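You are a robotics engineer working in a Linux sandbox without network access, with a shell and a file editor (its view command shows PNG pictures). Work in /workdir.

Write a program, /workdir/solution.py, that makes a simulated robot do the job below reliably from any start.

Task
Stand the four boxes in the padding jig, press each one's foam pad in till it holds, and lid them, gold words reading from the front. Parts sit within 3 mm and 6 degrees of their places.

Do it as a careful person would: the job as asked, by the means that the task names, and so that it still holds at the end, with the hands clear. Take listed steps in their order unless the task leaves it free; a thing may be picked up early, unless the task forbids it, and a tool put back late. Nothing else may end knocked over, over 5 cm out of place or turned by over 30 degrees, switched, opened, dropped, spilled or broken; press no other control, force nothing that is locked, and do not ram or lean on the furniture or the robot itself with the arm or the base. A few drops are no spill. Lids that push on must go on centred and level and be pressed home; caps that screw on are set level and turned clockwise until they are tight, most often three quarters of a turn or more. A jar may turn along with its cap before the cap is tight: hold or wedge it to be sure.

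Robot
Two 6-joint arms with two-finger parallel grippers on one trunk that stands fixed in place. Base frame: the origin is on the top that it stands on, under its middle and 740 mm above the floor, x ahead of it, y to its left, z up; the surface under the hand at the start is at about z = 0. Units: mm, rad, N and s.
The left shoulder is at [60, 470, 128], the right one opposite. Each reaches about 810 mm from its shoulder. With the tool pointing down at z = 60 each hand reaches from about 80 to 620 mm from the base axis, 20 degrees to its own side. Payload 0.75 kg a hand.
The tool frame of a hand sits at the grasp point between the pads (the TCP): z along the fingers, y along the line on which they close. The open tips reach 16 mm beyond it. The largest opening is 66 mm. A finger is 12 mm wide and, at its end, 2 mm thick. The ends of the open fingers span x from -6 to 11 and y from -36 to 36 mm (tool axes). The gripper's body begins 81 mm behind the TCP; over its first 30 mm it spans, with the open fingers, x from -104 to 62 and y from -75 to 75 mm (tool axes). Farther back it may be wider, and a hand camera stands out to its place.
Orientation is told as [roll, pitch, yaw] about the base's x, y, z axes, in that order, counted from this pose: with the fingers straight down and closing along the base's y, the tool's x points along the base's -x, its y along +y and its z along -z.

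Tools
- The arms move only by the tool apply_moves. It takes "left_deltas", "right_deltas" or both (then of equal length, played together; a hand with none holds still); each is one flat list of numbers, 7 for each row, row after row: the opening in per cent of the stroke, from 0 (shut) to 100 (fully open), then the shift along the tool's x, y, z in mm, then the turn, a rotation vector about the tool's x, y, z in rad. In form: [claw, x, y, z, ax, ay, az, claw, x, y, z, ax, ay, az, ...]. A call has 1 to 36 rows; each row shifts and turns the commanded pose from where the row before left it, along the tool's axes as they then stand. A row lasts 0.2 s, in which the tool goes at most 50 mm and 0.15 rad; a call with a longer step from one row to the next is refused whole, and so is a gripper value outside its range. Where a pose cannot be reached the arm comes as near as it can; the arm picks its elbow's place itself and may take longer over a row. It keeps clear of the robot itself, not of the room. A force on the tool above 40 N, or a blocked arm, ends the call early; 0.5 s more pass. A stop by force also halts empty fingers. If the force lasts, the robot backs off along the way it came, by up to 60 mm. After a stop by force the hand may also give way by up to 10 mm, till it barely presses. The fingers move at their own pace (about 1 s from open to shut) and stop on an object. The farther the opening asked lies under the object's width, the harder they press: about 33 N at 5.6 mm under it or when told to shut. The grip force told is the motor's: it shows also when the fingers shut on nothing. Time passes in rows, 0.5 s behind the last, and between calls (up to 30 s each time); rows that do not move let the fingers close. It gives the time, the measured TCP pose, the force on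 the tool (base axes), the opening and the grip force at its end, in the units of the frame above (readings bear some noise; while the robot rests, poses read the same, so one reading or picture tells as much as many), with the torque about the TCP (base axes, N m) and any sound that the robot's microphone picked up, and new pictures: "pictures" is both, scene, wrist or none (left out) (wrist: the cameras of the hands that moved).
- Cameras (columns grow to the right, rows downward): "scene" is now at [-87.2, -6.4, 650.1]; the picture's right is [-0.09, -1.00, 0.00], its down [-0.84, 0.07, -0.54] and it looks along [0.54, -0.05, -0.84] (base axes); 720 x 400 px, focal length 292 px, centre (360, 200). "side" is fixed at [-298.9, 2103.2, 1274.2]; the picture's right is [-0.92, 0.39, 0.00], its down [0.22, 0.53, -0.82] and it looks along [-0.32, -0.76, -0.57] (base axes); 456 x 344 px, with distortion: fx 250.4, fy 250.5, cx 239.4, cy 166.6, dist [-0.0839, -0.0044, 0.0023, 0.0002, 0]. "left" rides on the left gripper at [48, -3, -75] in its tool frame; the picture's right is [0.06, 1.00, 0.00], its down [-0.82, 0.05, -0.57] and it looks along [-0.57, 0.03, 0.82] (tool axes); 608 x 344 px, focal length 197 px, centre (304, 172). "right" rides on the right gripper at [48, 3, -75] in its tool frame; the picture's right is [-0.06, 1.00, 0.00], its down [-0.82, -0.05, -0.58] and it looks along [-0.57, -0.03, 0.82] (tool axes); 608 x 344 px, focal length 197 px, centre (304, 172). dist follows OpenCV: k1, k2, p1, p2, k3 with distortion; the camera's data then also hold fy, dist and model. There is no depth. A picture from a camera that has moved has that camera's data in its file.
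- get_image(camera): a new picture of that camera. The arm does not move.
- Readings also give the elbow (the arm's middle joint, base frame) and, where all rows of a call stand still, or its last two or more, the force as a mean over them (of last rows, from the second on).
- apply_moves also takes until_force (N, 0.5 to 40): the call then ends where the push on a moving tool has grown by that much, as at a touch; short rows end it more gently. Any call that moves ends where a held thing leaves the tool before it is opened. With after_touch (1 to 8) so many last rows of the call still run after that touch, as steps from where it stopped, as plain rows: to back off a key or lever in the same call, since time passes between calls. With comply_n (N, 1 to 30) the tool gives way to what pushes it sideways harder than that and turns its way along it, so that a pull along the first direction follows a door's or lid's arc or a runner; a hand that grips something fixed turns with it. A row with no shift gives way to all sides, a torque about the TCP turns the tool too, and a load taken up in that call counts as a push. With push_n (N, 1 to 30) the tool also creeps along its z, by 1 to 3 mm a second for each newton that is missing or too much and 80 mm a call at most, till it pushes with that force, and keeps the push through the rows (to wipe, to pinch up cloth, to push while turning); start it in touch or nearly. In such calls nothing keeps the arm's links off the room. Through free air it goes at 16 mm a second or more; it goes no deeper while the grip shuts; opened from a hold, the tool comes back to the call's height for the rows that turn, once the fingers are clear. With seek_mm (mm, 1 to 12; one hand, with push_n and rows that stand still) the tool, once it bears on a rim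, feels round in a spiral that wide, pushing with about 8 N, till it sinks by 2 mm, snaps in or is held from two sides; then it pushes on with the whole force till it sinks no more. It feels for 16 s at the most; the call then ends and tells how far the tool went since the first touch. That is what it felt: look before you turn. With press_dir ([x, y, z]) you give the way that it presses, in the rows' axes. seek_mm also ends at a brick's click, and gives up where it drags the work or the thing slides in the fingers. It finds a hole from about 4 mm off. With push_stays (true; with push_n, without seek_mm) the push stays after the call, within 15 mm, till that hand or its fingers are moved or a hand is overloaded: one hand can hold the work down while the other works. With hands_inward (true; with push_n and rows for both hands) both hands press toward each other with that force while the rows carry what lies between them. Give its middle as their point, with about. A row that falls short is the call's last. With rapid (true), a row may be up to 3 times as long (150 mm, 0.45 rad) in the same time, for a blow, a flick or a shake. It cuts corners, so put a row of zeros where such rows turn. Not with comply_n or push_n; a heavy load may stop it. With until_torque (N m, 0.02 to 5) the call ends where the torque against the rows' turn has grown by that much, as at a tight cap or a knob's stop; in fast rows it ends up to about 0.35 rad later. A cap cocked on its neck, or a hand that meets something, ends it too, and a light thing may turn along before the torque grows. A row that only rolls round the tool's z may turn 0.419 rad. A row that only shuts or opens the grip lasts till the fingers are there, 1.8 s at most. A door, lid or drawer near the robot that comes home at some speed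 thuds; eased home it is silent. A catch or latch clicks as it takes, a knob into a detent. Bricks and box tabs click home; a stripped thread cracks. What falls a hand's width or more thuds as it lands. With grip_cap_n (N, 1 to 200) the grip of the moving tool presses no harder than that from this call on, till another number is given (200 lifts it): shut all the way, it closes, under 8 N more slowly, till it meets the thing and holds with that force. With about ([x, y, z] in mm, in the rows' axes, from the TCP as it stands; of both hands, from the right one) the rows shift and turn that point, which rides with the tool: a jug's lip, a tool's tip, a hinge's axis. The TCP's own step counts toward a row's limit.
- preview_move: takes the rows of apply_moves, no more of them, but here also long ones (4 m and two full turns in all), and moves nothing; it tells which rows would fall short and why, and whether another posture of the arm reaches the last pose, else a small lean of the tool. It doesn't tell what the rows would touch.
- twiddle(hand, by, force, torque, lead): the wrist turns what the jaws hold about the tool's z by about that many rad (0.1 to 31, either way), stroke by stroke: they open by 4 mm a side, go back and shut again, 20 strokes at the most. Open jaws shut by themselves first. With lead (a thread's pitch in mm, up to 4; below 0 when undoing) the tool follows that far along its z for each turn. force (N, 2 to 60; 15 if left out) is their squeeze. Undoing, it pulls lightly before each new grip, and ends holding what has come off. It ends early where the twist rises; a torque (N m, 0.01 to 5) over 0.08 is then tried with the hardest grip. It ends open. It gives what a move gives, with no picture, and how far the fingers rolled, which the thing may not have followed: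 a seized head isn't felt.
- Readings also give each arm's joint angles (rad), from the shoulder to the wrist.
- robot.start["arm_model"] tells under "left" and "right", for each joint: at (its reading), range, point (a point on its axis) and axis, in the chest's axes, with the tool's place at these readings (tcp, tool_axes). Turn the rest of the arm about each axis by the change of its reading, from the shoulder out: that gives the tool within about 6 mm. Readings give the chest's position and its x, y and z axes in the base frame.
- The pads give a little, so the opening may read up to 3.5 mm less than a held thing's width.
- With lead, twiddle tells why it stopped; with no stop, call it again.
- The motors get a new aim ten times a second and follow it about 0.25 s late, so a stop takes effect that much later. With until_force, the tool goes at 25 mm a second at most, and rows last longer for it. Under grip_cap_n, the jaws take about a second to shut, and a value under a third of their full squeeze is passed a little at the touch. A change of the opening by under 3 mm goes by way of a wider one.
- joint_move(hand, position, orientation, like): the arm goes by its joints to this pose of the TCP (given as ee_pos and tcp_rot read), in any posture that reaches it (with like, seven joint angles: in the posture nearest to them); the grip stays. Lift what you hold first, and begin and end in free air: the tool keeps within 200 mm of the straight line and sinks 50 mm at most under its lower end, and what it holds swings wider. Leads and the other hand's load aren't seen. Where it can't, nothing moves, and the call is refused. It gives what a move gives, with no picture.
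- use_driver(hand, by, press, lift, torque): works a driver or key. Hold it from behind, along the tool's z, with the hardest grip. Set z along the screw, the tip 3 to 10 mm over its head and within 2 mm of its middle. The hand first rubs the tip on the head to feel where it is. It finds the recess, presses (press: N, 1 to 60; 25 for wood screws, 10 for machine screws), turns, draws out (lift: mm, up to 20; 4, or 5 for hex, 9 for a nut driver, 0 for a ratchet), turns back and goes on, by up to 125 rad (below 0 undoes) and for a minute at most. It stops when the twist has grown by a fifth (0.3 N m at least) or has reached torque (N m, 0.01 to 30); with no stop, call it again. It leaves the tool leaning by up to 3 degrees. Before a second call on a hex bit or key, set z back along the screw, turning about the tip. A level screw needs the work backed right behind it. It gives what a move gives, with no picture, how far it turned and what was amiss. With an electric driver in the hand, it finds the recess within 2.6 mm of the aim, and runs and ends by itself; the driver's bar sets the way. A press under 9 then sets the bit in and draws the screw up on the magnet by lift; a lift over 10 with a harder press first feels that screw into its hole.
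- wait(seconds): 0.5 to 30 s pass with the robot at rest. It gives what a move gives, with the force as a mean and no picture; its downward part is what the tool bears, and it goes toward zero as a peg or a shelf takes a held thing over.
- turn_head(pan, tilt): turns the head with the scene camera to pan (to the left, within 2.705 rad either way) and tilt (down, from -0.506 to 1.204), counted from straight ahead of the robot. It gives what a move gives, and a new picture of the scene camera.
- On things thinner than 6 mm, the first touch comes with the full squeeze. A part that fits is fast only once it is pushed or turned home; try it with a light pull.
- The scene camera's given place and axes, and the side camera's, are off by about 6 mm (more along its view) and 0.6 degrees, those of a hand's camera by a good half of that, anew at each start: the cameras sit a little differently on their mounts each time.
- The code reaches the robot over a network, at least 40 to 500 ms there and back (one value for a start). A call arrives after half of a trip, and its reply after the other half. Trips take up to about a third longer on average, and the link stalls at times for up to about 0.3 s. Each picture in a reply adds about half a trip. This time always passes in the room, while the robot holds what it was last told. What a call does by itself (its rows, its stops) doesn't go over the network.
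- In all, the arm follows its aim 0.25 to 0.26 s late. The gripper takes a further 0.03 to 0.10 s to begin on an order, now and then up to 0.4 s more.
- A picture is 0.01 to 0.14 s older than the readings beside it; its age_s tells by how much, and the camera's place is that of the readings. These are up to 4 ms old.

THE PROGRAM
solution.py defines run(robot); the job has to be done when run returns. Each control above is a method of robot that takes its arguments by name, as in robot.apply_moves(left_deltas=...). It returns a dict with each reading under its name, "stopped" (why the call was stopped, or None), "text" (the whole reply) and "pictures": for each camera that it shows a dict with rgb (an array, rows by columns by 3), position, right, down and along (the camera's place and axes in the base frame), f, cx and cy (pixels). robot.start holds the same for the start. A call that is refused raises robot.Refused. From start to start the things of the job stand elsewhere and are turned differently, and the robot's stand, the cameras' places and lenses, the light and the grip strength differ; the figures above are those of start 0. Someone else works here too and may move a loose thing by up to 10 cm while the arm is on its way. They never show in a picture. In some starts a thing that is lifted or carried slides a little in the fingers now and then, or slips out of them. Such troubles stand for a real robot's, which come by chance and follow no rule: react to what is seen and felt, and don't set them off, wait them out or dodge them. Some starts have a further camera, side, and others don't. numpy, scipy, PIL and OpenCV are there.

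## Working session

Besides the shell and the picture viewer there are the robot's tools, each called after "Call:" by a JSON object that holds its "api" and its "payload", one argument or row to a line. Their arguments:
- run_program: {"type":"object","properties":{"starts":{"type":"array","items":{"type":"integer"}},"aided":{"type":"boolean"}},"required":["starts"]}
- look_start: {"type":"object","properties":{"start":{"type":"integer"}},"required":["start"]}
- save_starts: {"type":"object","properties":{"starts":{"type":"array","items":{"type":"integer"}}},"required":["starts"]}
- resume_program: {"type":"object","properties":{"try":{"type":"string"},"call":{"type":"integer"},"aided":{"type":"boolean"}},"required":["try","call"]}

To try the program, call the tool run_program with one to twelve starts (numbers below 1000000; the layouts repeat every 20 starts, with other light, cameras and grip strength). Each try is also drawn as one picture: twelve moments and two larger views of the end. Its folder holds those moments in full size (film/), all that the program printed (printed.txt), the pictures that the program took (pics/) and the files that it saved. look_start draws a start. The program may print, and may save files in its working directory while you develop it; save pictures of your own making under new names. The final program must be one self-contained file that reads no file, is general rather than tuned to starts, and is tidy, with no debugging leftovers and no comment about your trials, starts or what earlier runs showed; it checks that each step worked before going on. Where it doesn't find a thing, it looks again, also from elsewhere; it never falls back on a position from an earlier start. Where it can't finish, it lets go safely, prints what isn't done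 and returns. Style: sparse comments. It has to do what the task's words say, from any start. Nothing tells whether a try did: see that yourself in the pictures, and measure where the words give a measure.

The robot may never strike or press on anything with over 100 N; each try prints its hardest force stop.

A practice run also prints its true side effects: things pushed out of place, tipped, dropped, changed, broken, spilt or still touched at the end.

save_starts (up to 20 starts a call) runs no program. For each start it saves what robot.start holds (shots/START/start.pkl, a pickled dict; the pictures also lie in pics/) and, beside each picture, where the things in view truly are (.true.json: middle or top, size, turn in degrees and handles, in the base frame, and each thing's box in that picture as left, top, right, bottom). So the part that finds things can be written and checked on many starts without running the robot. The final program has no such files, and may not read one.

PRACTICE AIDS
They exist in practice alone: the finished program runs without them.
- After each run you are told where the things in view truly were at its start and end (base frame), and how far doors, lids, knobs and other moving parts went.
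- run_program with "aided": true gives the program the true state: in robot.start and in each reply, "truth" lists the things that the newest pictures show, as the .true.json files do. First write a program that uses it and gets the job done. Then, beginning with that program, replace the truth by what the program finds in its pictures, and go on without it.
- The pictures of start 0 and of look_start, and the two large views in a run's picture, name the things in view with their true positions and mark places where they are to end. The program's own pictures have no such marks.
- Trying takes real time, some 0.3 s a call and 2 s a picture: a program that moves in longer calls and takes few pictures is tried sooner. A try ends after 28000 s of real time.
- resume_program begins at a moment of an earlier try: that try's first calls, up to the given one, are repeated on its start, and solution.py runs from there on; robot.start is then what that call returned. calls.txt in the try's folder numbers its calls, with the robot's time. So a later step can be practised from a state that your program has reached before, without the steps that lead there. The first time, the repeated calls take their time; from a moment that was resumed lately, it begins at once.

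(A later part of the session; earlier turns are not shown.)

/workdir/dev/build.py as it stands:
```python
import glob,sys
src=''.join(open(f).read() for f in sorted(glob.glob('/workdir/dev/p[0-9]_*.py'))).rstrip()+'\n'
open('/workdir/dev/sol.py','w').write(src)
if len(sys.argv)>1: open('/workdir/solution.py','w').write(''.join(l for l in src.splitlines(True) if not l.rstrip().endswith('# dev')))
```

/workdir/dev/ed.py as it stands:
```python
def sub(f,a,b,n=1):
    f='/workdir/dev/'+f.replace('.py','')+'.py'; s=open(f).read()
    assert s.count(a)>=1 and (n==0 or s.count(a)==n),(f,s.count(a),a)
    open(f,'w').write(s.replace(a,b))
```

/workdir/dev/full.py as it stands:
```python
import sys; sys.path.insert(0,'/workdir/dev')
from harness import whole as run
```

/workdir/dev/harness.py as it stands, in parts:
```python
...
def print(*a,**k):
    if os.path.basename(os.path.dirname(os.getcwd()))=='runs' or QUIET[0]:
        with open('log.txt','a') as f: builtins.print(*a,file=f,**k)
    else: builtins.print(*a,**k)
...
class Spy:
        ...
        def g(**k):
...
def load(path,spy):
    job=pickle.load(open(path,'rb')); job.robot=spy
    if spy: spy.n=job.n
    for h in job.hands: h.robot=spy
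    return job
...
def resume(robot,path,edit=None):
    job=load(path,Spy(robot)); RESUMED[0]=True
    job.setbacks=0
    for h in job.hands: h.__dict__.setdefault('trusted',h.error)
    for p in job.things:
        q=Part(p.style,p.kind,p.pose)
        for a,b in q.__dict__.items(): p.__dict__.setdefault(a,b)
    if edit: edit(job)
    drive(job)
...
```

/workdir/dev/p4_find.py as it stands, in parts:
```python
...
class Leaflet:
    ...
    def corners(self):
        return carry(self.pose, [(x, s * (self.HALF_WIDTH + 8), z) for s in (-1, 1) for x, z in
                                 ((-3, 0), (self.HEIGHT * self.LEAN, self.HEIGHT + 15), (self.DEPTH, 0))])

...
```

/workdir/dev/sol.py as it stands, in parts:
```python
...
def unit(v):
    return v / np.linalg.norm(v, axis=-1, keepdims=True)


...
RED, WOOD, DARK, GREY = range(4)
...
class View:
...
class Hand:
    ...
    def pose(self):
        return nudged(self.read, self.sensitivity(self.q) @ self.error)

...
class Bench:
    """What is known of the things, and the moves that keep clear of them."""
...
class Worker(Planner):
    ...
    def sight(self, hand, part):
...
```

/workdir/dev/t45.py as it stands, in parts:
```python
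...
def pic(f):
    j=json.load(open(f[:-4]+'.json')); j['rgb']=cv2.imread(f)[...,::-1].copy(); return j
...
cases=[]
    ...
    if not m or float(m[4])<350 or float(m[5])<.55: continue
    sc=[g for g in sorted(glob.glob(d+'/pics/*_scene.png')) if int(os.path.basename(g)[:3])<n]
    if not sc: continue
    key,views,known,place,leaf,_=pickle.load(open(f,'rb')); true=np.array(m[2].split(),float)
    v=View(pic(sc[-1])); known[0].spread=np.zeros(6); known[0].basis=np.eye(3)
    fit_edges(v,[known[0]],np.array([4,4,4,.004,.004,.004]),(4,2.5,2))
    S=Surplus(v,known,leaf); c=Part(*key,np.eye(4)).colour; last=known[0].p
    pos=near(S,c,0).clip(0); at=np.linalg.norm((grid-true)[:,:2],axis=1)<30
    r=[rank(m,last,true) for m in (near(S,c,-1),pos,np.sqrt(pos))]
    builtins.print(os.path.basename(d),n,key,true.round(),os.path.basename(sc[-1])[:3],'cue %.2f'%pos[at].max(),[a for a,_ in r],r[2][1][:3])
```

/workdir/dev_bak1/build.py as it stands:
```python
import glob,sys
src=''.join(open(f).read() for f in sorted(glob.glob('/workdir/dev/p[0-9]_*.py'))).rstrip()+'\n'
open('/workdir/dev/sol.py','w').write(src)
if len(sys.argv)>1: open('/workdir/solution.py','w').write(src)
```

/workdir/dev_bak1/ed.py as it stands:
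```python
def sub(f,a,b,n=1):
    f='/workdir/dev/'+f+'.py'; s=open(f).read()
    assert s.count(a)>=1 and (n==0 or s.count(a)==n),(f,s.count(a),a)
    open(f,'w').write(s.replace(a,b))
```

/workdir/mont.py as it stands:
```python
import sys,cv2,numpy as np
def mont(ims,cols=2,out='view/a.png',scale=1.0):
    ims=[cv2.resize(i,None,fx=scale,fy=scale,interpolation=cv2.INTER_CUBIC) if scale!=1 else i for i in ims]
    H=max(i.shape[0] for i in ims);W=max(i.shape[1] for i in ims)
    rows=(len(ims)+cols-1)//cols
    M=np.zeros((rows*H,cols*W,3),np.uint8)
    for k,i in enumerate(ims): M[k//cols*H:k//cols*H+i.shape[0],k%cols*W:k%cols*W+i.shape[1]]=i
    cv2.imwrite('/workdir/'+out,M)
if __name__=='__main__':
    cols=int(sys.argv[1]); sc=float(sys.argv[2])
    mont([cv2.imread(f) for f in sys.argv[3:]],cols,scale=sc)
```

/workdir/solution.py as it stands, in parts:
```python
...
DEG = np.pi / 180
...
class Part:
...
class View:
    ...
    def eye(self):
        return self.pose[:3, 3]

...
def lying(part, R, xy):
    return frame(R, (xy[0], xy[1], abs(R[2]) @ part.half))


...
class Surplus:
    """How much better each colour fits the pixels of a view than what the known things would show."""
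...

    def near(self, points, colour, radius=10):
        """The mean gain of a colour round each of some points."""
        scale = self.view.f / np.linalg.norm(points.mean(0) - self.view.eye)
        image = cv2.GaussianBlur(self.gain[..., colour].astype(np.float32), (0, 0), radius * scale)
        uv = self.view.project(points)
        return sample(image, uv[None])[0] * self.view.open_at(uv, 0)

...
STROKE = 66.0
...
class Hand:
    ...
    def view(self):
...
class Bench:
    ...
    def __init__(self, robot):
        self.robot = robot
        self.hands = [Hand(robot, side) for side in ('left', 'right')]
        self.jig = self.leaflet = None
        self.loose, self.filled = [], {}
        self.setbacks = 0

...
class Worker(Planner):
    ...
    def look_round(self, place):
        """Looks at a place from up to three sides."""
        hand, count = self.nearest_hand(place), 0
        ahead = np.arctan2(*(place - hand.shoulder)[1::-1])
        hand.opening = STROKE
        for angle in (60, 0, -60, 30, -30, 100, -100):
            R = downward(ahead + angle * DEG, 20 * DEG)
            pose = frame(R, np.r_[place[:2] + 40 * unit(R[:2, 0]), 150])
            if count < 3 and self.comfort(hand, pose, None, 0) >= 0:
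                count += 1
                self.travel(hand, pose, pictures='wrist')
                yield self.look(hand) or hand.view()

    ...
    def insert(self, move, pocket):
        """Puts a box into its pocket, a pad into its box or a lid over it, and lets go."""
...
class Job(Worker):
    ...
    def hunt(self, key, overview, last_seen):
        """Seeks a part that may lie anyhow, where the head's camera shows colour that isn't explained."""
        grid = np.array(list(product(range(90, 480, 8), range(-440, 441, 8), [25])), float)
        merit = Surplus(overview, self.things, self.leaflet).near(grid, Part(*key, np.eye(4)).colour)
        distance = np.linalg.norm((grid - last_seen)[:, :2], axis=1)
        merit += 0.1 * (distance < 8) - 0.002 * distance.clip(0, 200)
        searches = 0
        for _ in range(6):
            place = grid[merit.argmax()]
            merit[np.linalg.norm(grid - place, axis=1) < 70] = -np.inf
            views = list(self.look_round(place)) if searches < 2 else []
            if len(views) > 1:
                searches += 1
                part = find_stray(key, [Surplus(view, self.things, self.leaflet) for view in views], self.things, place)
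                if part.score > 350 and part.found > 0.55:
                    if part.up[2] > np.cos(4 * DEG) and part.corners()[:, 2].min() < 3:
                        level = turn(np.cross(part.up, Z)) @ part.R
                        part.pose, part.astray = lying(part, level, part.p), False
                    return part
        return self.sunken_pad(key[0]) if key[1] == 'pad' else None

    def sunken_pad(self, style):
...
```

```bash
cd /workdir && python3 - <<'E'
s=open('dev/t45.py').read()
a=s.index("    sc=[g for g"); b=s.index("    v=View(pic(sc")
s=s[:a]+'''    key,views,known,place,leaf,_=pickle.load(open(f,'rb')); true=np.array(m[2].split(),float)
    ws=sorted(glob.glob(d+'/pics/*_left.png')+glob.glob(d+'/pics/*_right.png'))
    ws=[g for g in ws if np.linalg.norm(json.load(open(g[:-4]+'.json'))['position']-views[0].eye)<40]
    if not ws: continue
    w=max(ws,key=lambda g:np.corrcoef(cv2.imread(g)[::3,::3,1].ravel(),views[0].rgb[::3,::3,1].ravel())[0,1])
    sc=[g for g in sorted(glob.glob(d+'/pics/*_scene.png')) if g<w]
    if not sc: continue
'''+s[b:]
s=s.replace("    builtins.print(os.path","    cases.append((os.path.basename(d),n,key,true,v,known,leaf))\n    builtins.print(os.path")+"pickle.dump(cases,open('/workdir/dev/t45.pkl','wb'))\n"
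open('dev/t45.py','w').write(s)
E
python3 dev/t45.py
```

```text
022_start24 139 ('ring', 'pad') [ 274. -103.   46.] 173 cue 0.94 [0, 0, 0] []
022_start24 179 ('ring', 'pad') [307. -14.  48.] 217 cue 0.87 [0, 0, 0] []
023_start24 233 ('earring', 'pad') [ 366. -103.   31.] 278 cue 0.91 [0, 0, 0] []
023_start24 249 ('earring', 'pad') [ 366. -104.   31.] 288 cue 0.91 [0, 0, 0] []
023_start24 259 ('earring', 'pad') [ 366. -103.   32.] 305 cue 0.91 [0, 0, 0] []
023_start24 269 ('earring', 'pad') [ 366. -103.   31.] 315 cue 0.91 [0, 0, 0] []
024_start24 249 ('earring', 'pad') [ 366. -104.   20.] 297 cue 0.90 [0, 0, 0] []
024_start24 296 ('earring', 'pad') [352. -13.  34.] 346 cue 0.93 [0, 0, 0] []
024_start24 317 ('earring', 'pad') [352. -14.  34.] 361 cue 0.92 [0, 0, 0] []
024_start24 331 ('earring', 'pad') [353. -14.  34.] 382 cue 0.93 [0, 0, 0] []
025_start24 346 ('ring', 'lid') [293. -88.  46.] 402 cue 0.83 [0, 0, 0] []
025_start24 396 ('ring', 'lid') [307. -14.  49.] 454 cue 0.64 [0, 0, 0] []
025_start24 448 ('earring', 'lid') [368. -96.  36.] 508 cue 0.96 [0, 0, 0] []
025_start24 503 ('earring', 'lid') [347.  59.  17.] 562 cue 0.97 [0, 0, 0] []
026_start24 365 ('ring', 'lid') [ 294. -276.    5.] 419 cue 0.98 [0, 0, 0] []
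026_start24 380 ('ring', 'lid') [ 294. -276.    5.] 430 cue 0.98 [0, 0, 0] []
026_start24 391 ('ring', 'lid') [ 294. -276.    5.] 445 cue 0.98 [0, 0, 0] []
026_start24 427 ('ring', 'lid') [ 294. -276.    6.] 482 cue 0.98 [0, 0, 0] []
026_start24 442 ('ring', 'lid') [ 294. -276.    5.] 493 cue 0.98 [0, 0, 0] []
026_start24 453 ('ring', 'lid') [ 293. -276.    6.] 508 cue 0.98 [0, 0, 0] []
026_start24 466 ('ring', 'lid') [ 294. -276.    5.] 521 cue 0.98 [0, 0, 0] []
027_start24 514 ('earring', 'lid') [ 302. -259.   42.] 571 cue 0.97 [0, 0, 0] []
027_start24 553 ('earring', 'lid') [ 279. -307.   43.] 615 cue 0.99 [0, 0, 0] []
027_start24 578 ('earring', 'lid') [ 296. -255.    2.] 640 cue 0.99 [0, 0, 0] []
029_start30 124 ('ring', 'pad') [246. -78.   9.] 149 cue 0.96 [0, 0, 0] []
029_start30 132 ('ring', 'pad') [245. -79.  10.] 163 cue 0.96 [0, 0, 0] []
029_start30 185 ('ring', 'pad') [261.  91.  44.] 221 cue 0.95 [0, 0, 0] []
029_start30 235 ('ring', 'box') [253. 103.  31.] 267 cue 0.60 [0, 0, 0] []
031_start37 258 ('ring', 'lid') [ 122. -322.   10.] 292 cue 0.98 [0, 0, 0] []
031_start38 222 ('earring', 'pad') [328.  86.  37.] 254 cue 0.96 [0, 0, 0] []
031_start40 86 ('earring', 'box') [356.  30.  28.] 107 cue 0.36 [0, 0, 0] []
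031_start49 44 ('ring', 'box') [266. 372.  17.] 051 cue 0.98 [0, 0, 0] []
031_start49 132 ('earring', 'box') [376.  78.  29.] 161 cue 0.30 [0, 0, 0] []
031_start49 367 ('earring', 'lid') [365.  73.  31.] 413 cue 0.95 [0, 0, 0] []
031_start55 539 ('ring', 'pad') [269. -98.  50.] 589 cue 0.93 [0, 0, 0] []
031_start55 546 ('ring', 'box') [271. -99.  24.] 589 cue 0.63 [0, 0, 0] []
032_start56 40 ('ring', 'box') [ 255. -103.   27.] 049 cue 0.71 [0, 0, 0] []
032_start58 49 ('ring', 'box') [120. 320.  15.] 057 cue 0.99 [0, 0, 0] []
032_start60 151 ('ring', 'pad') [269.  80.  23.] 180 cue 0.80 [0, 0, 0] []
032_start63 45 ('ring', 'box') [139. 256.  17.] 057 cue 0.99 [0, 0, 0] []
033_start70 70 ('ring', 'box') [237. 169.  26.] 083 cue 0.99 [0, 0, 0] []
033_start70 245 ('earring', 'pad') [357.  -3.  37.] 281 cue 0.94 [0, 0, 0] []
033_start76 204 ('ring', 'box') [ 270. -107.   28.] 231 cue 0.68 [0, 0, 0] []
```

```bash
cd /workdir && python3 - <<'E'
import sys; sys.path.insert(0,'dev')
from ed import sub
sub('p4_find','''    def near(self, points, colour, radius=10):
        """The mean gain of a colour round each of some points."""
        scale = self.view.f / np.linalg.norm(points.mean(0) - self.view.eye)
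        image = cv2.GaussianBlur(self.gain[..., colour].astype(np.float32), (0, 0), radius * scale)
''','''    def near(self, points, colour, floor=-1, radius=10):
        """The mean gain of a colour round each of some points."""
        scale = self.view.f / np.linalg.norm(points.mean(0) - self.view.eye)
        image = cv2.GaussianBlur(self.gain[..., colour].clip(floor).astype(np.float32), (0, 0), radius * scale)
''')
sub('p9_run','''        merit = Surplus(overview, self.things, self.leaflet).near(grid, Part(*key, np.eye(4)).colour)
        distance = np.linalg.norm((grid - last_seen)[:, :2], axis=1)
        merit += 0.1 * (distance < 8) - 0.002 * distance.clip(0, 200)
        searches = 0
''','''        merit = Surplus(overview, self.things, self.leaflet).near(grid, Part(*key, np.eye(4)).colour, floor=0)
        distance = np.linalg.norm((grid - last_seen)[:, :2], axis=1)
        merit = np.sqrt(merit.clip(0)) + 0.1 * (distance < 8) - 0.002 * distance.clip(0, 200)
        tried = self.searched.setdefault(key, [])
        for place in tried:
            merit -= 0.5 * (np.linalg.norm(grid - place, axis=1) < 70)
        searches = 0
''')
sub('p9_run','''            views = list(self.look_round(place)) if searches < 2 else []
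            if len(views) > 1:
                searches += 1
''','''            views = list(self.look_round(place))
            tried.append(place)
            if len(views) > 1:
                searches += 1
''')
sub('p9_run','''        for _ in range(6):
            place = grid[merit.argmax()]
''','''        for _ in range(6):
            if searches == 2:
                break
            place = grid[merit.argmax()]
''')
sub('p9_run','''                        part.pose, part.astray = lying(part, level, part.p), False
                    return part
''','''                        part.pose, part.astray = lying(part, level, part.p), False
                    tried.clear()
                    return part
''')
sub('p6_bench','''        self.loose, self.filled = [], {}
''','''        self.loose, self.filled, self.searched = [], {}, {}
''')
sub('p8_job','''        ahead = np.arctan2(*(place - hand.shoulder)[1::-1])
        hand.opening = STROKE
        for angle in (60''','''        ahead = np.arctan2(*(place - hand.shoulder)[1::-1]) + (0, 0, 18, -18)[self.setbacks % 4] * DEG
        hand.opening = STROKE
        for angle in (60''')
sub('harness','''    job.setbacks=0
''','''    job.setbacks=0; job.__dict__.setdefault('searched',{})
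''')
E
python3 dev/build.py && cp dev/full.py solution.py && cat lg.sh lk.sh sh.sh
```

```text
#!/bin/bash
# usage: lg.sh run-prefix [regex to keep]
for d in /workdir/runs/$1*; do echo "== $(basename $d)"; grep -E "${2:-STEP|TROUB|^lined|^in |pressed|check|END|Error|Trace|File|loose}" $d/log.txt | sed 's/ \+/ /g; s/the force on the tool changed.*line/force/; s/np.float64//g' | sed -E 's/([0-9]\.[0-9][0-9])[0-9]+/\1/g' | cut -c1-${3:-200}; done
#!/bin/bash
# usage: lk.sh run cols scale n...
r=$(ls -d /workdir/runs/$1* | head -1); c=$2; s=$3; shift 3; f=""
for n in "$@"; do f="$f $r/look$(printf %03d $n).jpg"; done
cd /workdir; rm -f view/a.png; python3 mont.py $c $s $f
#!/bin/bash
# usage: sh.sh run from to [width]
awk -v a=$2 -v b=$3 '{ if (match($0,/#[0-9]+/)) n=substr($0,RSTART+1,RLENGTH-1)+0; if (n>=a && n<=b) print }' /workdir/runs/$1*/log.txt | sed 's/ \+/ /g; s/the force on the tool changed.*got/force/; s/the commanded pose is now.*//; s/ lag .*//; s/stopped in //' | sed -E 's/([0-9]\.[0-9][0-9])[0-9]+/\1/g' | cut -c1-${4:-210}
```

Call:
{"api": "run_program", "payload": {
  "starts": [190],
  "aided": true
}}

```text
start 190: the program ran to its end; ended at 1075 s after 387 calls; force stops 0; side effects: none; picture: runs/036_start190/film.png
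truly, at the start (base frame, mm): ring box middle [160.0, 104.0, 17.0], turned 66.0 degrees; ring box lid middle [185.0, -203.0, 10.0], turned -62.0 degrees; ring box middle [323.0, 414.0, 17.0], turned -112.0 degrees; ring box lid middle [222.0, -289.0, 10.0], turned -7.0 degrees; earring box middle [410.0, 201.0, 14.0], turned -128.0 degrees; earring box lid middle [363.0, -206.0, 8.0], turned -98.0 degrees; earring box middle [450.0, 366.0, 25.0], turned 94.0 degrees; earring box lid middle [438.0, -333.0, 8.0], turned -117.0 degrees; ring pad middle [243.0, 280.0, 9.0], turned -111.0 degrees; ring pad middle [252.0, -83.0, 9.0], turned -98.0 degrees; earring pad middle [290.0, 197.0, 8.0], turned -74.0 degrees; earring pad middle [389.0, -104.0, 8.0], turned -100.0 degrees; leaflet middle [592.0, 33.0, 133.0], turned -96.0 degrees; clamp frame middle [334.0, 538.0, 16.0], turned 0.0 degrees; frame rest middle [334.0, 538.0, 6.0], turned -90.0 degrees
truly, at the end (base frame, mm): ring box middle [268.0, -5.0, 26.0], turned 90.0 degrees; ring box lid middle [268.0, 87.0, 35.0], turned -90.0 degrees; ring box lid middle [268.0, -5.0, 35.0], turned -90.0 degrees; earring box middle [361.0, -4.0, 23.0], turned 90.0 degrees; earring box lid middle [360.0, 85.0, 31.0], turned -90.0 degrees; earring box middle [360.0, 86.0, 23.0], turned -90.0 degrees; earring box lid middle [360.0, -4.0, 31.0], turned -90.0 degrees; ring pad middle [268.0, -5.0, 20.0], turned 90.0 degrees; earring pad middle [360.0, 86.0, 19.0], turned -90.0 degrees; earring pad middle [361.0, -4.0, 19.0], turned 90.0 degrees; clamp frame middle [334.0, 538.0, 16.0], turned 0.0 degrees; frame rest middle [334.0, 538.0, 6.0], turned -90.0 degrees; long divider middle [249.0, -633.0, 19.0], turned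 0.0 degrees; spacer middle [249.0, 630.0, 11.0], turned -86.0 degrees; thumb nut middle [319.0, 625.0, 7.0], turned 90.0 degrees; short divider middle [249.0, -665.0, 19.0], turned 0.0 degrees
```

```bash
cd /workdir && cat solution.py | head -3 && ./lg.sh 036 'STEP|Trouble|stray|END|Error|Trace|All four|Not in' 170
```

```text
import sys; sys.path.insert(0,'/workdir/dev')
from harness import whole as run
== 036_start190
STEP (('ring', 45, -52.3), 'box') call 14
STEP (('ring', -45, -52.3), 'box') call 33
STEP (('earring', 45, 39.5), 'box') call 75
STEP (('earring', -45, 39.5), 'box') call 89
Trouble: the earring box is not where it was.
STEP (('earring', -45, 39.5), 'box') call 108
STEP (('ring', 45, -52.3), 'pad') call 122
Trouble: the ring pad is not where it was.
STEP (('ring', 45, -52.3), 'pad') call 131
Trouble: the ring pad is not where it was.
 stray#144 took 2.1 TRUTH [([252.0, -83.0, 9.0], -98.0, 0)]
stray ring pad [248.75 -85.02 11.32] [ 0.1 -0.01 0.99] 2172.60 0.78
STEP (('ring', 45, -52.3), 'pad') call 144
STEP (('ring', -45, -52.3), 'pad') call 179
STEP (('earring', 45, 39.5), 'pad') call 205
STEP (('earring', -45, 39.5), 'pad') call 227
STEP (('ring', 45, -52.3), 'lid') call 251
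STEP (('ring', -45, -52.3), 'lid') call 282
STEP (('earring', 45, 39.5), 'lid') call 314
Trouble: the earring lid slipped out of the fingers.
STEP (('earring', 45, 39.5), 'lid') call 330
STEP (('earring', -45, 39.5), 'lid') call 351
All four boxes are padded and lidded.
END 12 call 387
```

View /workdir/runs/036_start190/film.png

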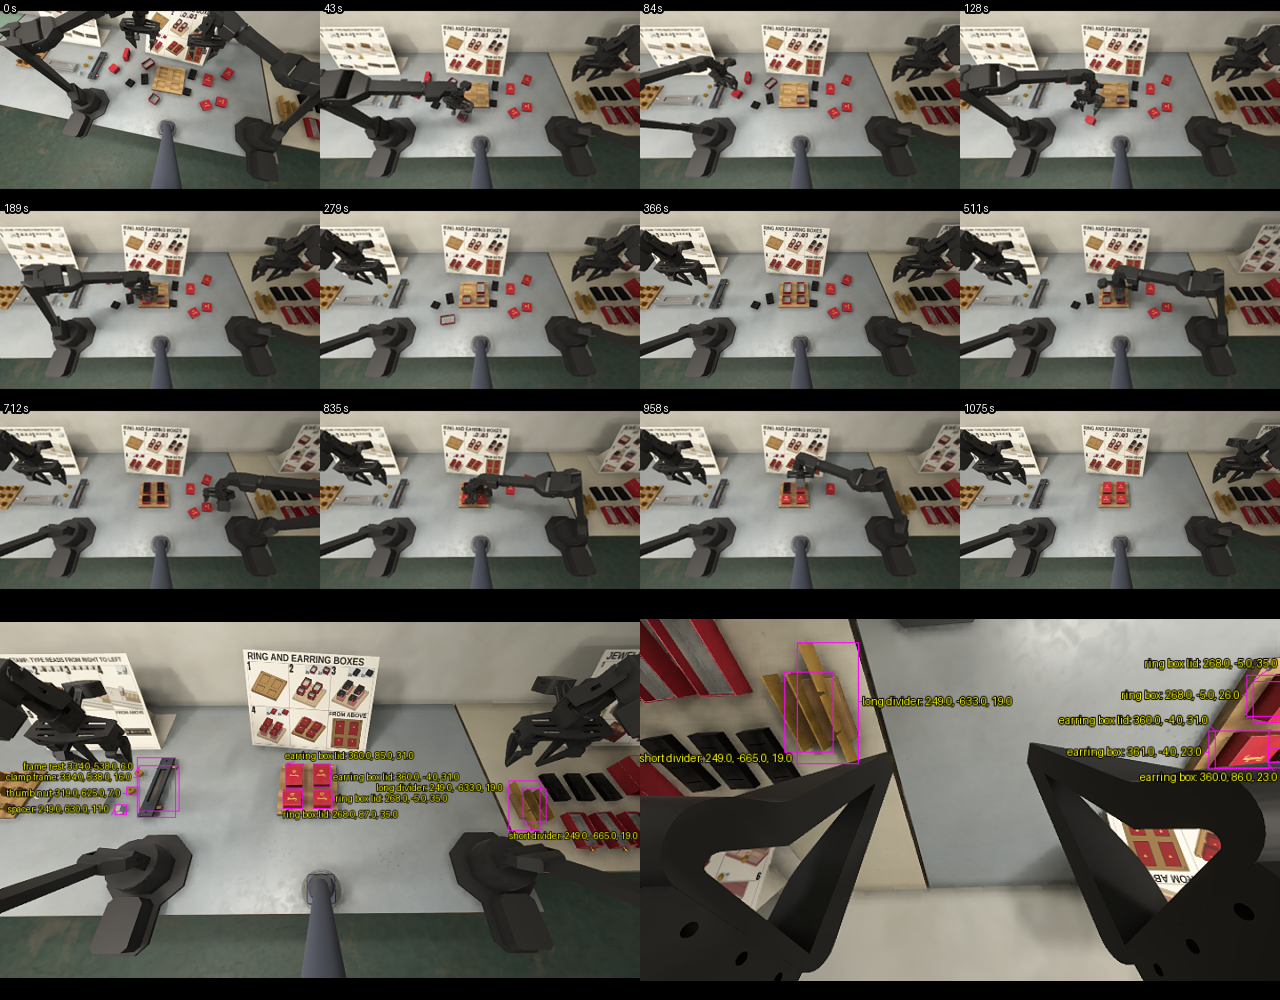

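Call:
{"api": "resume_program", "payload": {
  "try": "035_start190",
  "call": 26,
  "aided": true
}}

```text
start 190: the program ran to its end; ended at 1544 s after 498 calls; force stops 0; side effects: none; picture: runs/037_start190/film.png
truly, at the start (base frame, mm): ring box middle [160.0, 104.0, 17.0], turned 66.0 degrees; ring box lid middle [185.0, -203.0, 10.0], turned -62.0 degrees; ring box middle [323.0, 414.0, 17.0], turned -112.0 degrees; ring box lid middle [222.0, -289.0, 10.0], turned -7.0 degrees; earring box middle [410.0, 201.0, 14.0], turned -128.0 degrees; earring box lid middle [363.0, -206.0, 8.0], turned -98.0 degrees; earring box middle [450.0, 366.0, 25.0], turned 94.0 degrees; earring box lid middle [438.0, -333.0, 8.0], turned -117.0 degrees; ring pad middle [243.0, 280.0, 9.0], turned -111.0 degrees; ring pad middle [252.0, -83.0, 9.0], turned -98.0 degrees; earring pad middle [290.0, 197.0, 8.0], turned -74.0 degrees; earring pad middle [389.0, -104.0, 8.0], turned -100.0 degrees; leaflet middle [592.0, 33.0, 133.0], turned -96.0 degrees; clamp frame middle [334.0, 538.0, 16.0], turned 0.0 degrees; frame rest middle [334.0, 538.0, 6.0], turned -90.0 degrees
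truly, at the end (base frame, mm): ring box middle [269.0, -5.0, 26.0], turned 0.0 degrees; ring box lid middle [268.0, 86.0, 35.0], turned -90.0 degrees; ring box lid middle [268.0, -4.0, 35.0], turned -90.0 degrees; earring box middle [362.0, -4.0, 23.0], turned 90.0 degrees; earring box lid middle [361.0, 86.0, 31.0], turned -90.0 degrees; earring box middle [361.0, 85.0, 23.0], turned 90.0 degrees; earring box lid middle [361.0, -4.0, 31.0], turned -90.0 degrees; ring pad middle [268.0, 86.0, 20.0], turned 90.0 degrees; earring pad middle [361.0, 85.0, 19.0], turned -90.0 degrees; earring pad middle [362.0, -4.0, 19.0], turned -90.0 degrees; clamp frame middle [334.0, 538.0, 16.0], turned 0.0 degrees; frame rest middle [334.0, 538.0, 6.0], turned -90.0 degrees; spacer middle [249.0, 630.0, 11.0], turned -86.0 degrees; long divider middle [249.0, -633.0, 19.0], turned 0.0 degrees; thumb nut middle [319.0, 625.0, 7.0], turned 90.0 degrees; short divider middle [249.0, -665.0, 19.0], turned 0.0 degrees
```

```bash
cd /workdir && ./lg.sh 037 'STEP|Trouble|stray|END|Error|Trace|All four|Not in' 170; python3 dev/build.py final && python3 dev/lint.py; cp solution.py final_v3.py; wc -l solution.py
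```

```text
== 037_start190
 stray#20 took 1.7 TRUTH [([190.0, 78.0, 24.0], 64.0, 20)]
stray ring box [186.11 74.69 25.83] [ 0.37 -0.01 0.93] 706.53 0.74
STEP (('ring', 45, -52.3), 'box') call 20
STEP (('ring', -45, -52.3), 'box') call 51
STEP (('earring', 45, 39.5), 'box') call 93
STEP (('earring', -45, 39.5), 'box') call 109
STEP (('ring', 45, -52.3), 'pad') call 138
Trouble: the ring pad is not where it was.
STEP (('ring', 45, -52.3), 'pad') call 145
Trouble: the ring pad is not where it was.
 stray#157 took 2.2 TRUTH [([252.0, -83.0, 9.0], -98.0, 0)]
stray ring pad [249.62 -85.8 9. ] [ 0.01 -0. 1. ] 2175.84 0.75
STEP (('ring', 45, -52.3), 'pad') call 157
Trouble: the ring pad is not where it was.
 stray#165 took 2.0 TRUTH [([252.0, -83.0, 9.0], -98.0, 0)]
stray ring pad [249.36 -85.6 9. ] [-0. -0.02 1. ] 2159.42 0.83
STEP (('ring', 45, -52.3), 'pad') call 169
Trouble: the ring pad slipped out of the fingers.
 stray#195 took 1.9 TRUTH [([287.0, -1.0, 52.0], 90.0, 0)]
stray ring pad [282.48 -4.16 51.91] [0.01 0.01 1. ] 2242.55 0.87
STEP (('ring', 45, -52.3), 'pad') call 195
STEP (('ring', -45, -52.3), 'pad') call 229
Trouble: the ring pad is not where it was.
STEP (('ring', -45, -52.3), 'pad') call 236
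Trouble: the ring pad is not where it was.
 stray#252 took 2.1 TRUTH [([252.0, -83.0, 9.0], -98.0, 0)]
stray ring pad [249.19 -85.63 8.48] [0.01 0.01 1. ] 2165.47 0.77
STEP (('ring', -45, -52.3), 'pad') call 252
STEP (('earring', 45, 39.5), 'pad') call 275
STEP (('earring', -45, 39.5), 'pad') call 304
STEP (('ring', 45, -52.3), 'lid') call 330
STEP (('ring', -45, -52.3), 'lid') call 364
STEP (('earring', 45, 39.5), 'lid') call 391
STEP (('earring', -45, 39.5), 'lid') call 427
All four boxes are padded and lidded.
END 12 call 498
unused def __str__
attrs set()
1922 lines
["print(f'The {part} is in its place.')", "print(f'Trouble: {trouble}.')", "print('Not in place: ' + ', '.join(undone) + '.' if undone else 'All four boxes are padded and lidded.')"]
1922 solution.py
```

```bash
cd /workdir && ./sh.sh 037 138 146 190 | grep -v lift; ./sh.sh 037 157 160 190| grep -v lift; ./sh.sh 037 229 240 190| grep -v lift; ./sh.sh 037 252 258 190| grep -v lift; ls runs/037_start190/look1[345]*.jpg runs/037_start190/look2[35]*.jpg | xargs -n1 basename | tr '\n' ' '
```

```text
 #138 left {'grip_cap_n': 200} pos [360.7, 89.0, 80.1] F [0.7, 1.0, -1.7] w 66.0 0.0 
 look#138 l at [353.21 83.8 82.5 ] d [ 0.23 -0.3 0.57] [-0.21 -0.15 0.11] | jig:0.99/208 epad:0.99/77 rbox:0.80/29 rbox:0.96/78 ebox:0.90/73 ebox:0.94/121
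check earring box 0.94 120.76 [0.36 0.08 0. 0. 0. 0.01]
The earring box is in its place.
TRUTH [([361.0, -6.0, 23.0], 90.0, 0), ([360.0, 86.0, 23.0], 90.0, 0)] mine [355.73 84.68 23. ]
saved s4 at call 138
STEP (('ring', 45, -52.3), 'pad') call 138
 look#141 r at [254.19 -81.07 70.55] d [ 6.6 3.12 -3.32] [-0.1 -1.12 0.02] | jig:0.77/72 rpad:0.57/69 epad:0.97/59 rbox:0.86/84 rbox:0.39/72 ebox:0.76/37 ebox:0.83/66
Trouble: the ring pad is not where it was.
 #142 right {'grip_cap_n': 200} pos [252.8, -77.4, 68.6] F [-0.1, 0.3, 1.1] w 66.0 0.0 
 loose earring lid[ 438. -332. 8.] ring pad[249. -83. 9.] earring lid[ 361. -205. 8.] ring lid[ 222. -288. 10.] earring pad[ 385. -103. 8.] ring lid[ 183. -203. 10.] earring pad[283. 194. 8.
saved k145 at call 145
STEP (('ring', 45, -52.3), 'pad') call 145
 look#146 r at [246.32 -81.47 73.65] d [ 0.35 -0.44 0.27] [-0.18 -0.23 0.11] | jig:0.81/69 rpad:0.54/70 epad:1.00/59 rbox:0.87/61 rbox:0.38/55 ebox:0.83/31 ebox:0.90/61
Trouble: the ring pad is not where it was.
 look#157 r at [202.15 -95.19 150.66] d [-3.45 0.62 -0.23] [ 0.71 -0.17 0.4 ] | jig:0.82/91 elid:1.00/35 rlid:1.00/19 epad:1.00/32 rbox:0.92/32 ebox:0.92/50 ebox:0.91/27
 stray#157 took 2.2 TRUTH [([252.0, -83.0, 9.0], -98.0, 0)]
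stray ring pad [249.62 -85.8 9. ] [ 0.01 -0. 1. ] 2175.84 0.75
 loose earring lid[ 438. -332. 8.] earring lid[ 365. -208. 8.] ring lid[ 224. -295. 10.] earring pad[ 389. -104. 8.] ring lid[ 183. -207. 10.] earring pad[284. 196. 8.] ring pad[234. 280. 9.
saved k157 at call 157
STEP (('ring', 45, -52.3), 'pad') call 157
 look#158 r at [251.6 -83.57 75.18] d [ 1.13 0.27 -0.91] [-0.55 -0.1 -0.05] | jig:0.80/69 epad:1.00/54 rpad:0.57/70 rbox:0.84/82 rbox:0.44/70 ebox:0.86/35 ebox:0.88/64
Trouble: the ring pad is not where it was.
 #159 right {'grip_cap_n': 200} pos [250.0, -79.6, 73.1] F [-1.0, -0.2, 1.4] w 66.0 0.1 
 #229 right {'grip_cap_n': 200} pos [266.6, 1.1, 80.9] F [1.0, 0.4, -1.5] w 66.0 0.2 
 look#229 r at [265.92 -2.46 80.81] d [0.44 0.2 0.05] [-0.07 0.21 0.07] | jig:1.00/189 epad:1.00/47 rbox:0.83/99 rbox:0.83/80 ebox:0.91/71 ebox:0.92/37 rpad:0.63/41
check ring pad 0.63 41.04 [-0.29 0.05 0. 0. 0. -0. ]
The ring pad is in its place.
TRUTH [([269.0, -5.0, 20.0], 90.0, 0), ([252.0, -83.0, 9.0], -98.0, 0)] mine [265.38 -7.43 20. ]
saved s5 at call 229
STEP (('ring', -45, -52.3), 'pad') call 229
 look#232 l at [245.66 -81.8 71.63] d [ 1.55 -0.66 -1.23] [-0.11 0.17 -0.25] | jig:0.77/80 rpad:0.66/62 epad:1.00/35 rbox:0.89/98 rbox:0.85/54 ebox:0.89/31 ebox:0.97/33 rpad:0.45/18
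Trouble: the ring pad is not where it was.
 #233 left {'grip_cap_n': 200} pos [252.9, -74.2, 67.9] F [0.4, 0.1, 0.5] w 65.7 0.0 
 loose earring lid[ 437. -332. 8.] earring lid[ 361. -205. 8.] ring pad[248. -84. 9.] earring pad[ 384. -103. 8.] ring lid[ 221. -288. 10.] ring lid[ 183. -203. 10.] earring pad[282. 194. 8.
saved k236 at call 236
STEP (('ring', -45, -52.3), 'pad') call 236
 look#237 l at [239.38 -79.43 68.28] d [ 0.13 0.79 -0.59] [ 0.01 -0.13 0.04] | jig:0.86/73 rpad:0.78/63 epad:1.00/28 rbox:0.89/74 rbox:0.80/42 ebox:0.84/27 ebox:0.98/30 rpad:0.38/17
marks ring pad 0.50
 look#238 l at [250.29 -82.67 80.36] d [0.79 0.51 1.49] [ 0.18 0.49 -0.04] | jig:0.99/101 rpad:0.60/65 epad:1.00/104 rlid:1.00/41 rlid:1.00/43
 look#252 r at [211.73 -95.53 150.39] d [-2.11 -0.81 0.92] [ 0.27 0.23 -0.01] | jig:0.80/96 elid:1.00/37 epad:1.00/34 rlid:1.00/9 rbox:0.87/40 ebox:0.94/52 ebox:0.90/23 rpad:0.93/9
 stray#252 took 2.1 TRUTH [([252.0, -83.0, 9.0], -98.0, 0)]
stray ring pad [249.19 -85.63 8.48] [0.01 0.01 1. ] 2165.47 0.77
 loose earring lid[ 364. -208. 8.] earring lid[ 437. -332. 8.] earring pad[ 388. -104. 8.] ring lid[ 222. -296. 10.] ring lid[ 182. -208. 10.] earring pad[283. 199. 8.] ring pad[249. -86. 9.
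saved k252 at call 252
STEP (('ring', -45, -52.3), 'pad') call 252
 look#254 l at [243.93 -84.6 69.81] d [ 4.79 1.63 -1.71] [ 0.03 -0.28 -0.21] | jig:1.00/92 epad:1.00/97 rlid:1.00/41 rlid:0.99/59 rpad:0.91/75
marks ring pad 0.76
 look#255 l at [247.99 -83.8 76.21] d [-0.27 -0.64 -0.44] [-0.36 -0.37 0.21] | jig:0.78/81 elid:1.00/15 epad:1.00/34 rpad:0.62/61 rbox:0.86/78 rbox:0.81/54 ebox:0.84/26 ebox:0.92/31 rpad:0.3
 look#257 l at [249.01 -81.85 42.33] d [-0.45 0.18 -0.59] [-0.1 -0. -0. ] | jig:0.81/66 epad:1.00/13 rpad:0.61/66 rbox:0.94/95 rbox:0.90/10 ebox:0.69/18 rpad:0.64/33
 #258 left {'until_force': 12} pos [255.8, -74.4, 23.2] F [0.6, -0.6, 1.6] w 58.7 0.1 
look131.jpg look134.jpg look135.jpg look138.jpg look141.jpg look146.jpg look151.jpg look153.jpg look155.jpg look156.jpg look157.jpg look158.jpg look232.jpg look237.jpg look238.jpg look250.jpg look251.jpg look252.jpg look254.jpg look255.jpg look257.jpg 
```

```bash
cd /workdir && ./lk.sh 037 2 0.75 141 146 232 237 238 257
```

```text
(no output)
```

View /workdir/view/a.png

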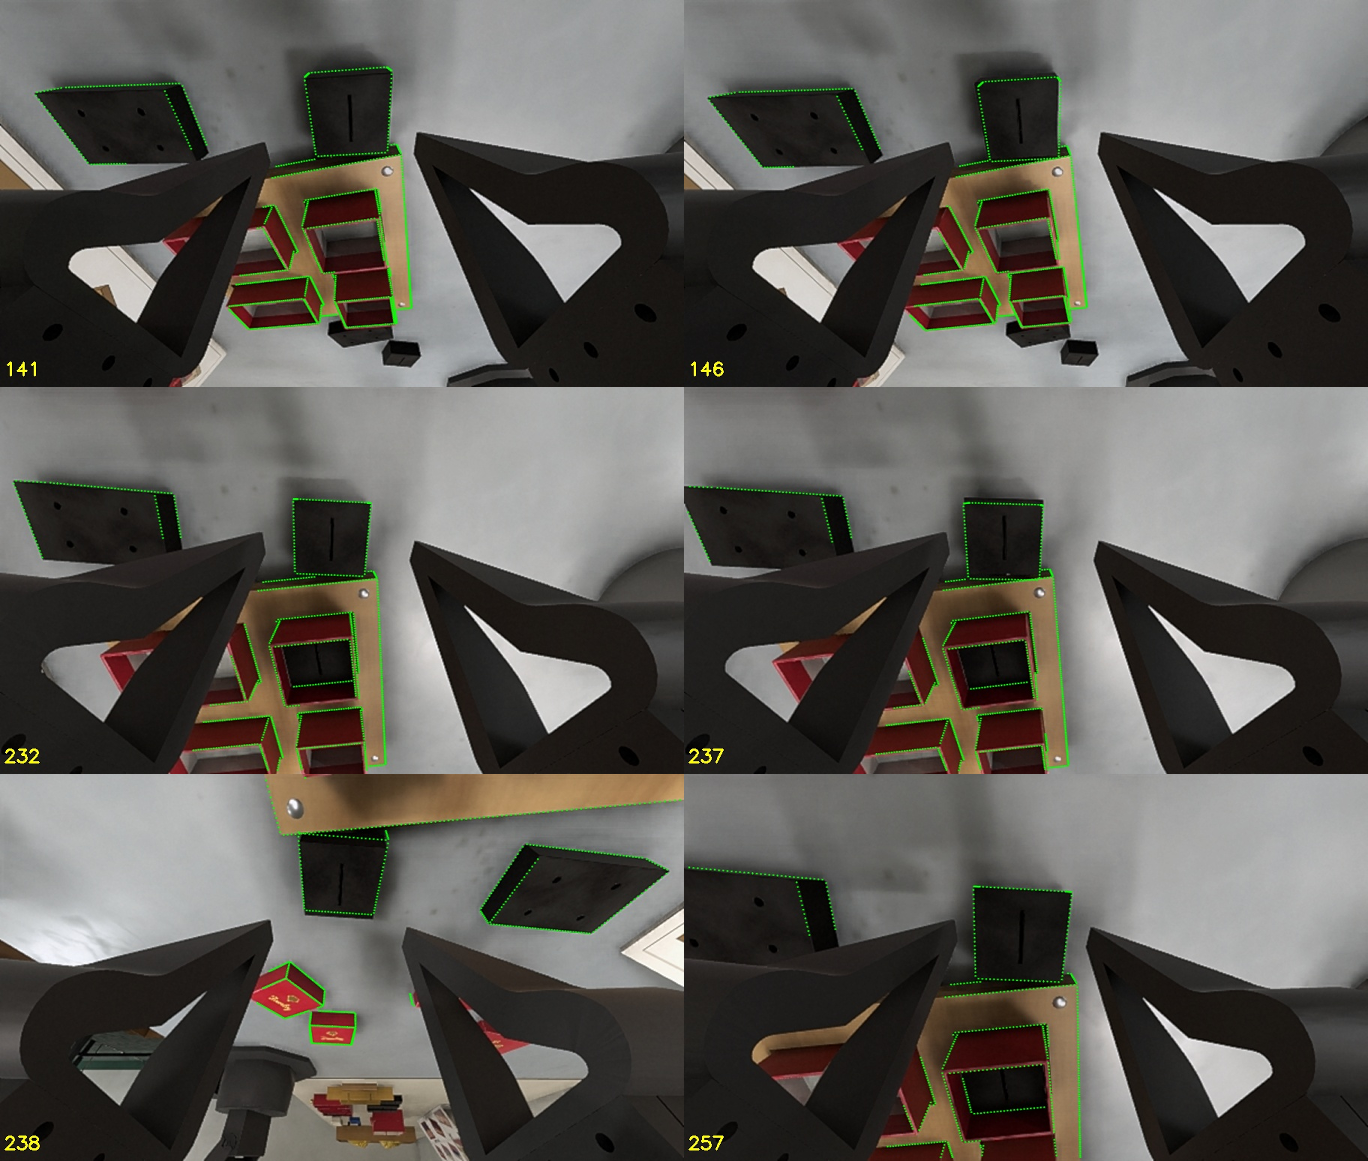

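```bash
cd /workdir && cat > dev/t46.py <<'E'
import sys,glob,re; sys.path.insert(0,'/workdir/dev')
import os; os.environ['KEEP']='0'
import harness
from harness import *
sol.Bench.look=harness._look0
sol.print=lambda *a,**k:None
out=[]
for d in sorted(glob.glob('/workdir/runs/03[367]_*')):
    for f in sorted(glob.glob(d+'/look*.pkl')):
        job=pickle.load(open(f,'rb')); job.__dict__.setdefault('searched',{})
        h=[h for h in job.hands if not h.parked and h.picture is not None]
        if not h or h[0].load or not job.jig: continue
        h=h[0]
        pads=[p for p in job.loose if p.kind=='pad' and np.linalg.norm((p.p-h.pose[:3,3])[:2])<20 and h.pose[2,3]<100 and job.jig.distance(p.corners()).min()<14]
        if not pads: continue
        p=pads[0]
        try: job.sight(h,p); ok='ok'
        except Trouble: ok='TROUBLE'
        builtins.print(os.path.basename(d)[:12],f[-7:-4],p,p.p.round(1),'%.2f/%.0f'%(p.found,p.shown),ok)
E
python3 dev/t46.py > /tmp/before.txt 2>&1
python3 - <<'E'
import sys; sys.path.insert(0,'dev')
from ed import sub
sub('p2_vision','''        self.along = unit(along[index] + 1e-9)
''','''        # Foam can't be told from the jig's shaded side.
        for other in others:
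            if other.kind == 'jig' and part.colour == DARK and not part.held:
                self.plain *= other.distance(points[index]) > 9
        self.along = unit(along[index] + 1e-9)
''')
E
python3 dev/build.py; python3 dev/t46.py > /tmp/after.txt 2>&1; paste /tmp/before.txt <(cut -d' ' -f5- /tmp/after.txt) | sed 's/ \+/ /g' | cut -c1-140 | tail -60
```

```text
033_start68 163 earring pad [373.3 -78. 8. ] 1.00/112 ok	[373.3 -78. 8. ] 1.00/97 ok
033_start68 164 earring pad [373.1 -78. 8. ] 0.78/90 ok	[373.1 -78. 8. ] 0.84/79 ok
033_start68 166 earring pad [373. -78. 8.] 0.75/103 ok	[373. -78. 8.] 0.85/91 ok
033_start69 174 earring pad [346.7 -86.8 8. ] 1.00/88 ok	[346.7 -86.8 8. ] 1.00/88 ok
033_start69 175 earring pad [346.3 -86.9 8. ] 0.98/87 ok	[346.3 -86.9 8. ] 0.98/87 ok
033_start69 177 earring pad [346.4 -86.8 8. ] 0.98/96 ok	[346.4 -86.8 8. ] 0.98/96 ok
033_start70 170 ring pad [245.6 -79.4 9. ] 0.80/77 ok	[245.6 -79.4 9. ] 1.00/57 ok
033_start70 172 ring pad [245.8 -79.4 9. ] 0.85/86 ok	[245.8 -79.4 9. ] 0.98/64 ok
033_start71 164 earring pad [ 326.6 -105.8 8. ] 1.00/87 ok	[ 326.6 -105.8 8. ] 1.00/87 ok
033_start71 165 earring pad [ 326.1 -105.9 8. ] 0.97/88 ok	[ 326.1 -105.9 8. ] 0.97/88 ok
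033_start71 167 earring pad [ 325.7 -105.9 8. ] 0.98/95 ok	[ 325.7 -105.9 8. ] 0.98/95 ok
033_start72 141 ring pad [181.9 -72. 9. ] 1.00/73 ok	[181.9 -72. 9. ] 1.00/73 ok
033_start72 143 ring pad [181.9 -71.9 9. ] 0.95/83 ok	[181.9 -71.9 9. ] 0.95/83 ok
033_start73 162 ring pad [181. -26.8 9. ] 0.92/72 ok	[181. -26.8 9. ] 0.91/68 ok
033_start73 164 ring pad [181.1 -26.8 9. ] 0.88/85 ok	[181.1 -26.8 9. ] 0.88/80 ok
033_start76 129 ring pad [ 293.8 -184.1 9. ] 0.83/72 ok	[ 293.8 -184.1 9. ] 0.95/52 ok
033_start76 131 ring pad [ 293.8 -183.8 9. ] 0.77/86 ok	[ 293.8 -183.8 9. ] 0.90/65 ok
033_start76 289 earring pad [ 380.8 -190.9 8. ] 0.89/92 ok	[ 380.8 -190.9 8. ] 0.93/80 ok
033_start76 291 earring pad [ 380.3 -190.7 8. ] 0.86/97 ok	[ 380.3 -190.7 8. ] 0.91/82 ok
036_start190 125 ring pad [249.7 -80.7 9. ] 0.64/71 ok	[249.3 -83.1 9. ] 0.89/47 ok
036_start190 127 ring pad [249.7 -80.7 9. ] 0.49/80 TROUBLE	[249.9 -80.7 9. ] 0.63/51 ok
036_start190 132 ring pad [250. -83.8 9. ] 0.00/70 TROUBLE	[250.2 -80.7 9. ] 0.79/45 ok
036_start190 145 ring pad [249.1 -84.9 9.5] 1.00/80 ok	[249.1 -84.9 9.5] 1.00/58 ok
036_start190 147 ring pad [248.9 -84.7 9.5] 1.00/88 ok	[248.9 -84.7 9.5] 1.00/65 ok
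037_start190 141 ring pad [249.4 -86.3 9. ] 0.00/72 TROUBLE	[249.1 -86.2 9. ] 0.77/47 ok
037_start190 146 ring pad [248.6 -83.3 9. ] 0.54/70 TROUBLE	[249.9 -82.6 9. ] 0.79/46 ok
037_start190 158 ring pad [249.6 -85.8 9. ] 0.00/70 TROUBLE	[249.8 -82.6 9. ] 0.00/47 TROUBLE
037_start190 232 ring pad [249.1 -85.9 9. ] 0.00/62 TROUBLE	[249.1 -85.9 9. ] 0.93/41 ok
037_start190 237 ring pad [249.7 -82.3 9. ] 0.78/86 ok	[249.7 -82.3 9. ] 0.98/37 ok
037_start190 238 ring pad [249.8 -82.4 9. ] 0.60/65 ok	[249.8 -82.4 9. ] 0.64/55 ok
037_start190 241 ring pad [249.8 -82.4 9. ] 0.58/68 TROUBLE	[249.8 -82.4 9. ] 0.62/57 ok
037_start190 254 ring pad [249.1 -85.8 9. ] 0.91/75 ok	[249.1 -85.8 9. ] 0.97/66 ok
037_start190 255 ring pad [249.1 -85.8 9. ] 0.62/61 ok	[249.1 -85.8 9. ] 0.89/40 ok
037_start190 257 ring pad [249.2 -85.7 9. ] 0.61/66 ok	[249.2 -85.7 9. ] 0.91/43 ok
```

```bash
cd /workdir && python3 dev/build.py final && python3 dev/lint.py && cp solution.py final_v4.py && grep -n "import\|open(\|# dev" solution.py | head
```

```text
unused def __str__
attrs set()
1926 lines
["print(f'The {part} is in its place.')", "print(f'Trouble: {trouble}.')", "print('Not in place: ' + ', '.join(undone) + '.' if undone else 'All four boxes are padded and lidded.')"]
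2:from contextlib import suppress
3:from itertools import product
5:import cv2
6:import numpy as np
7:from scipy.spatial.transform import Rotation
```

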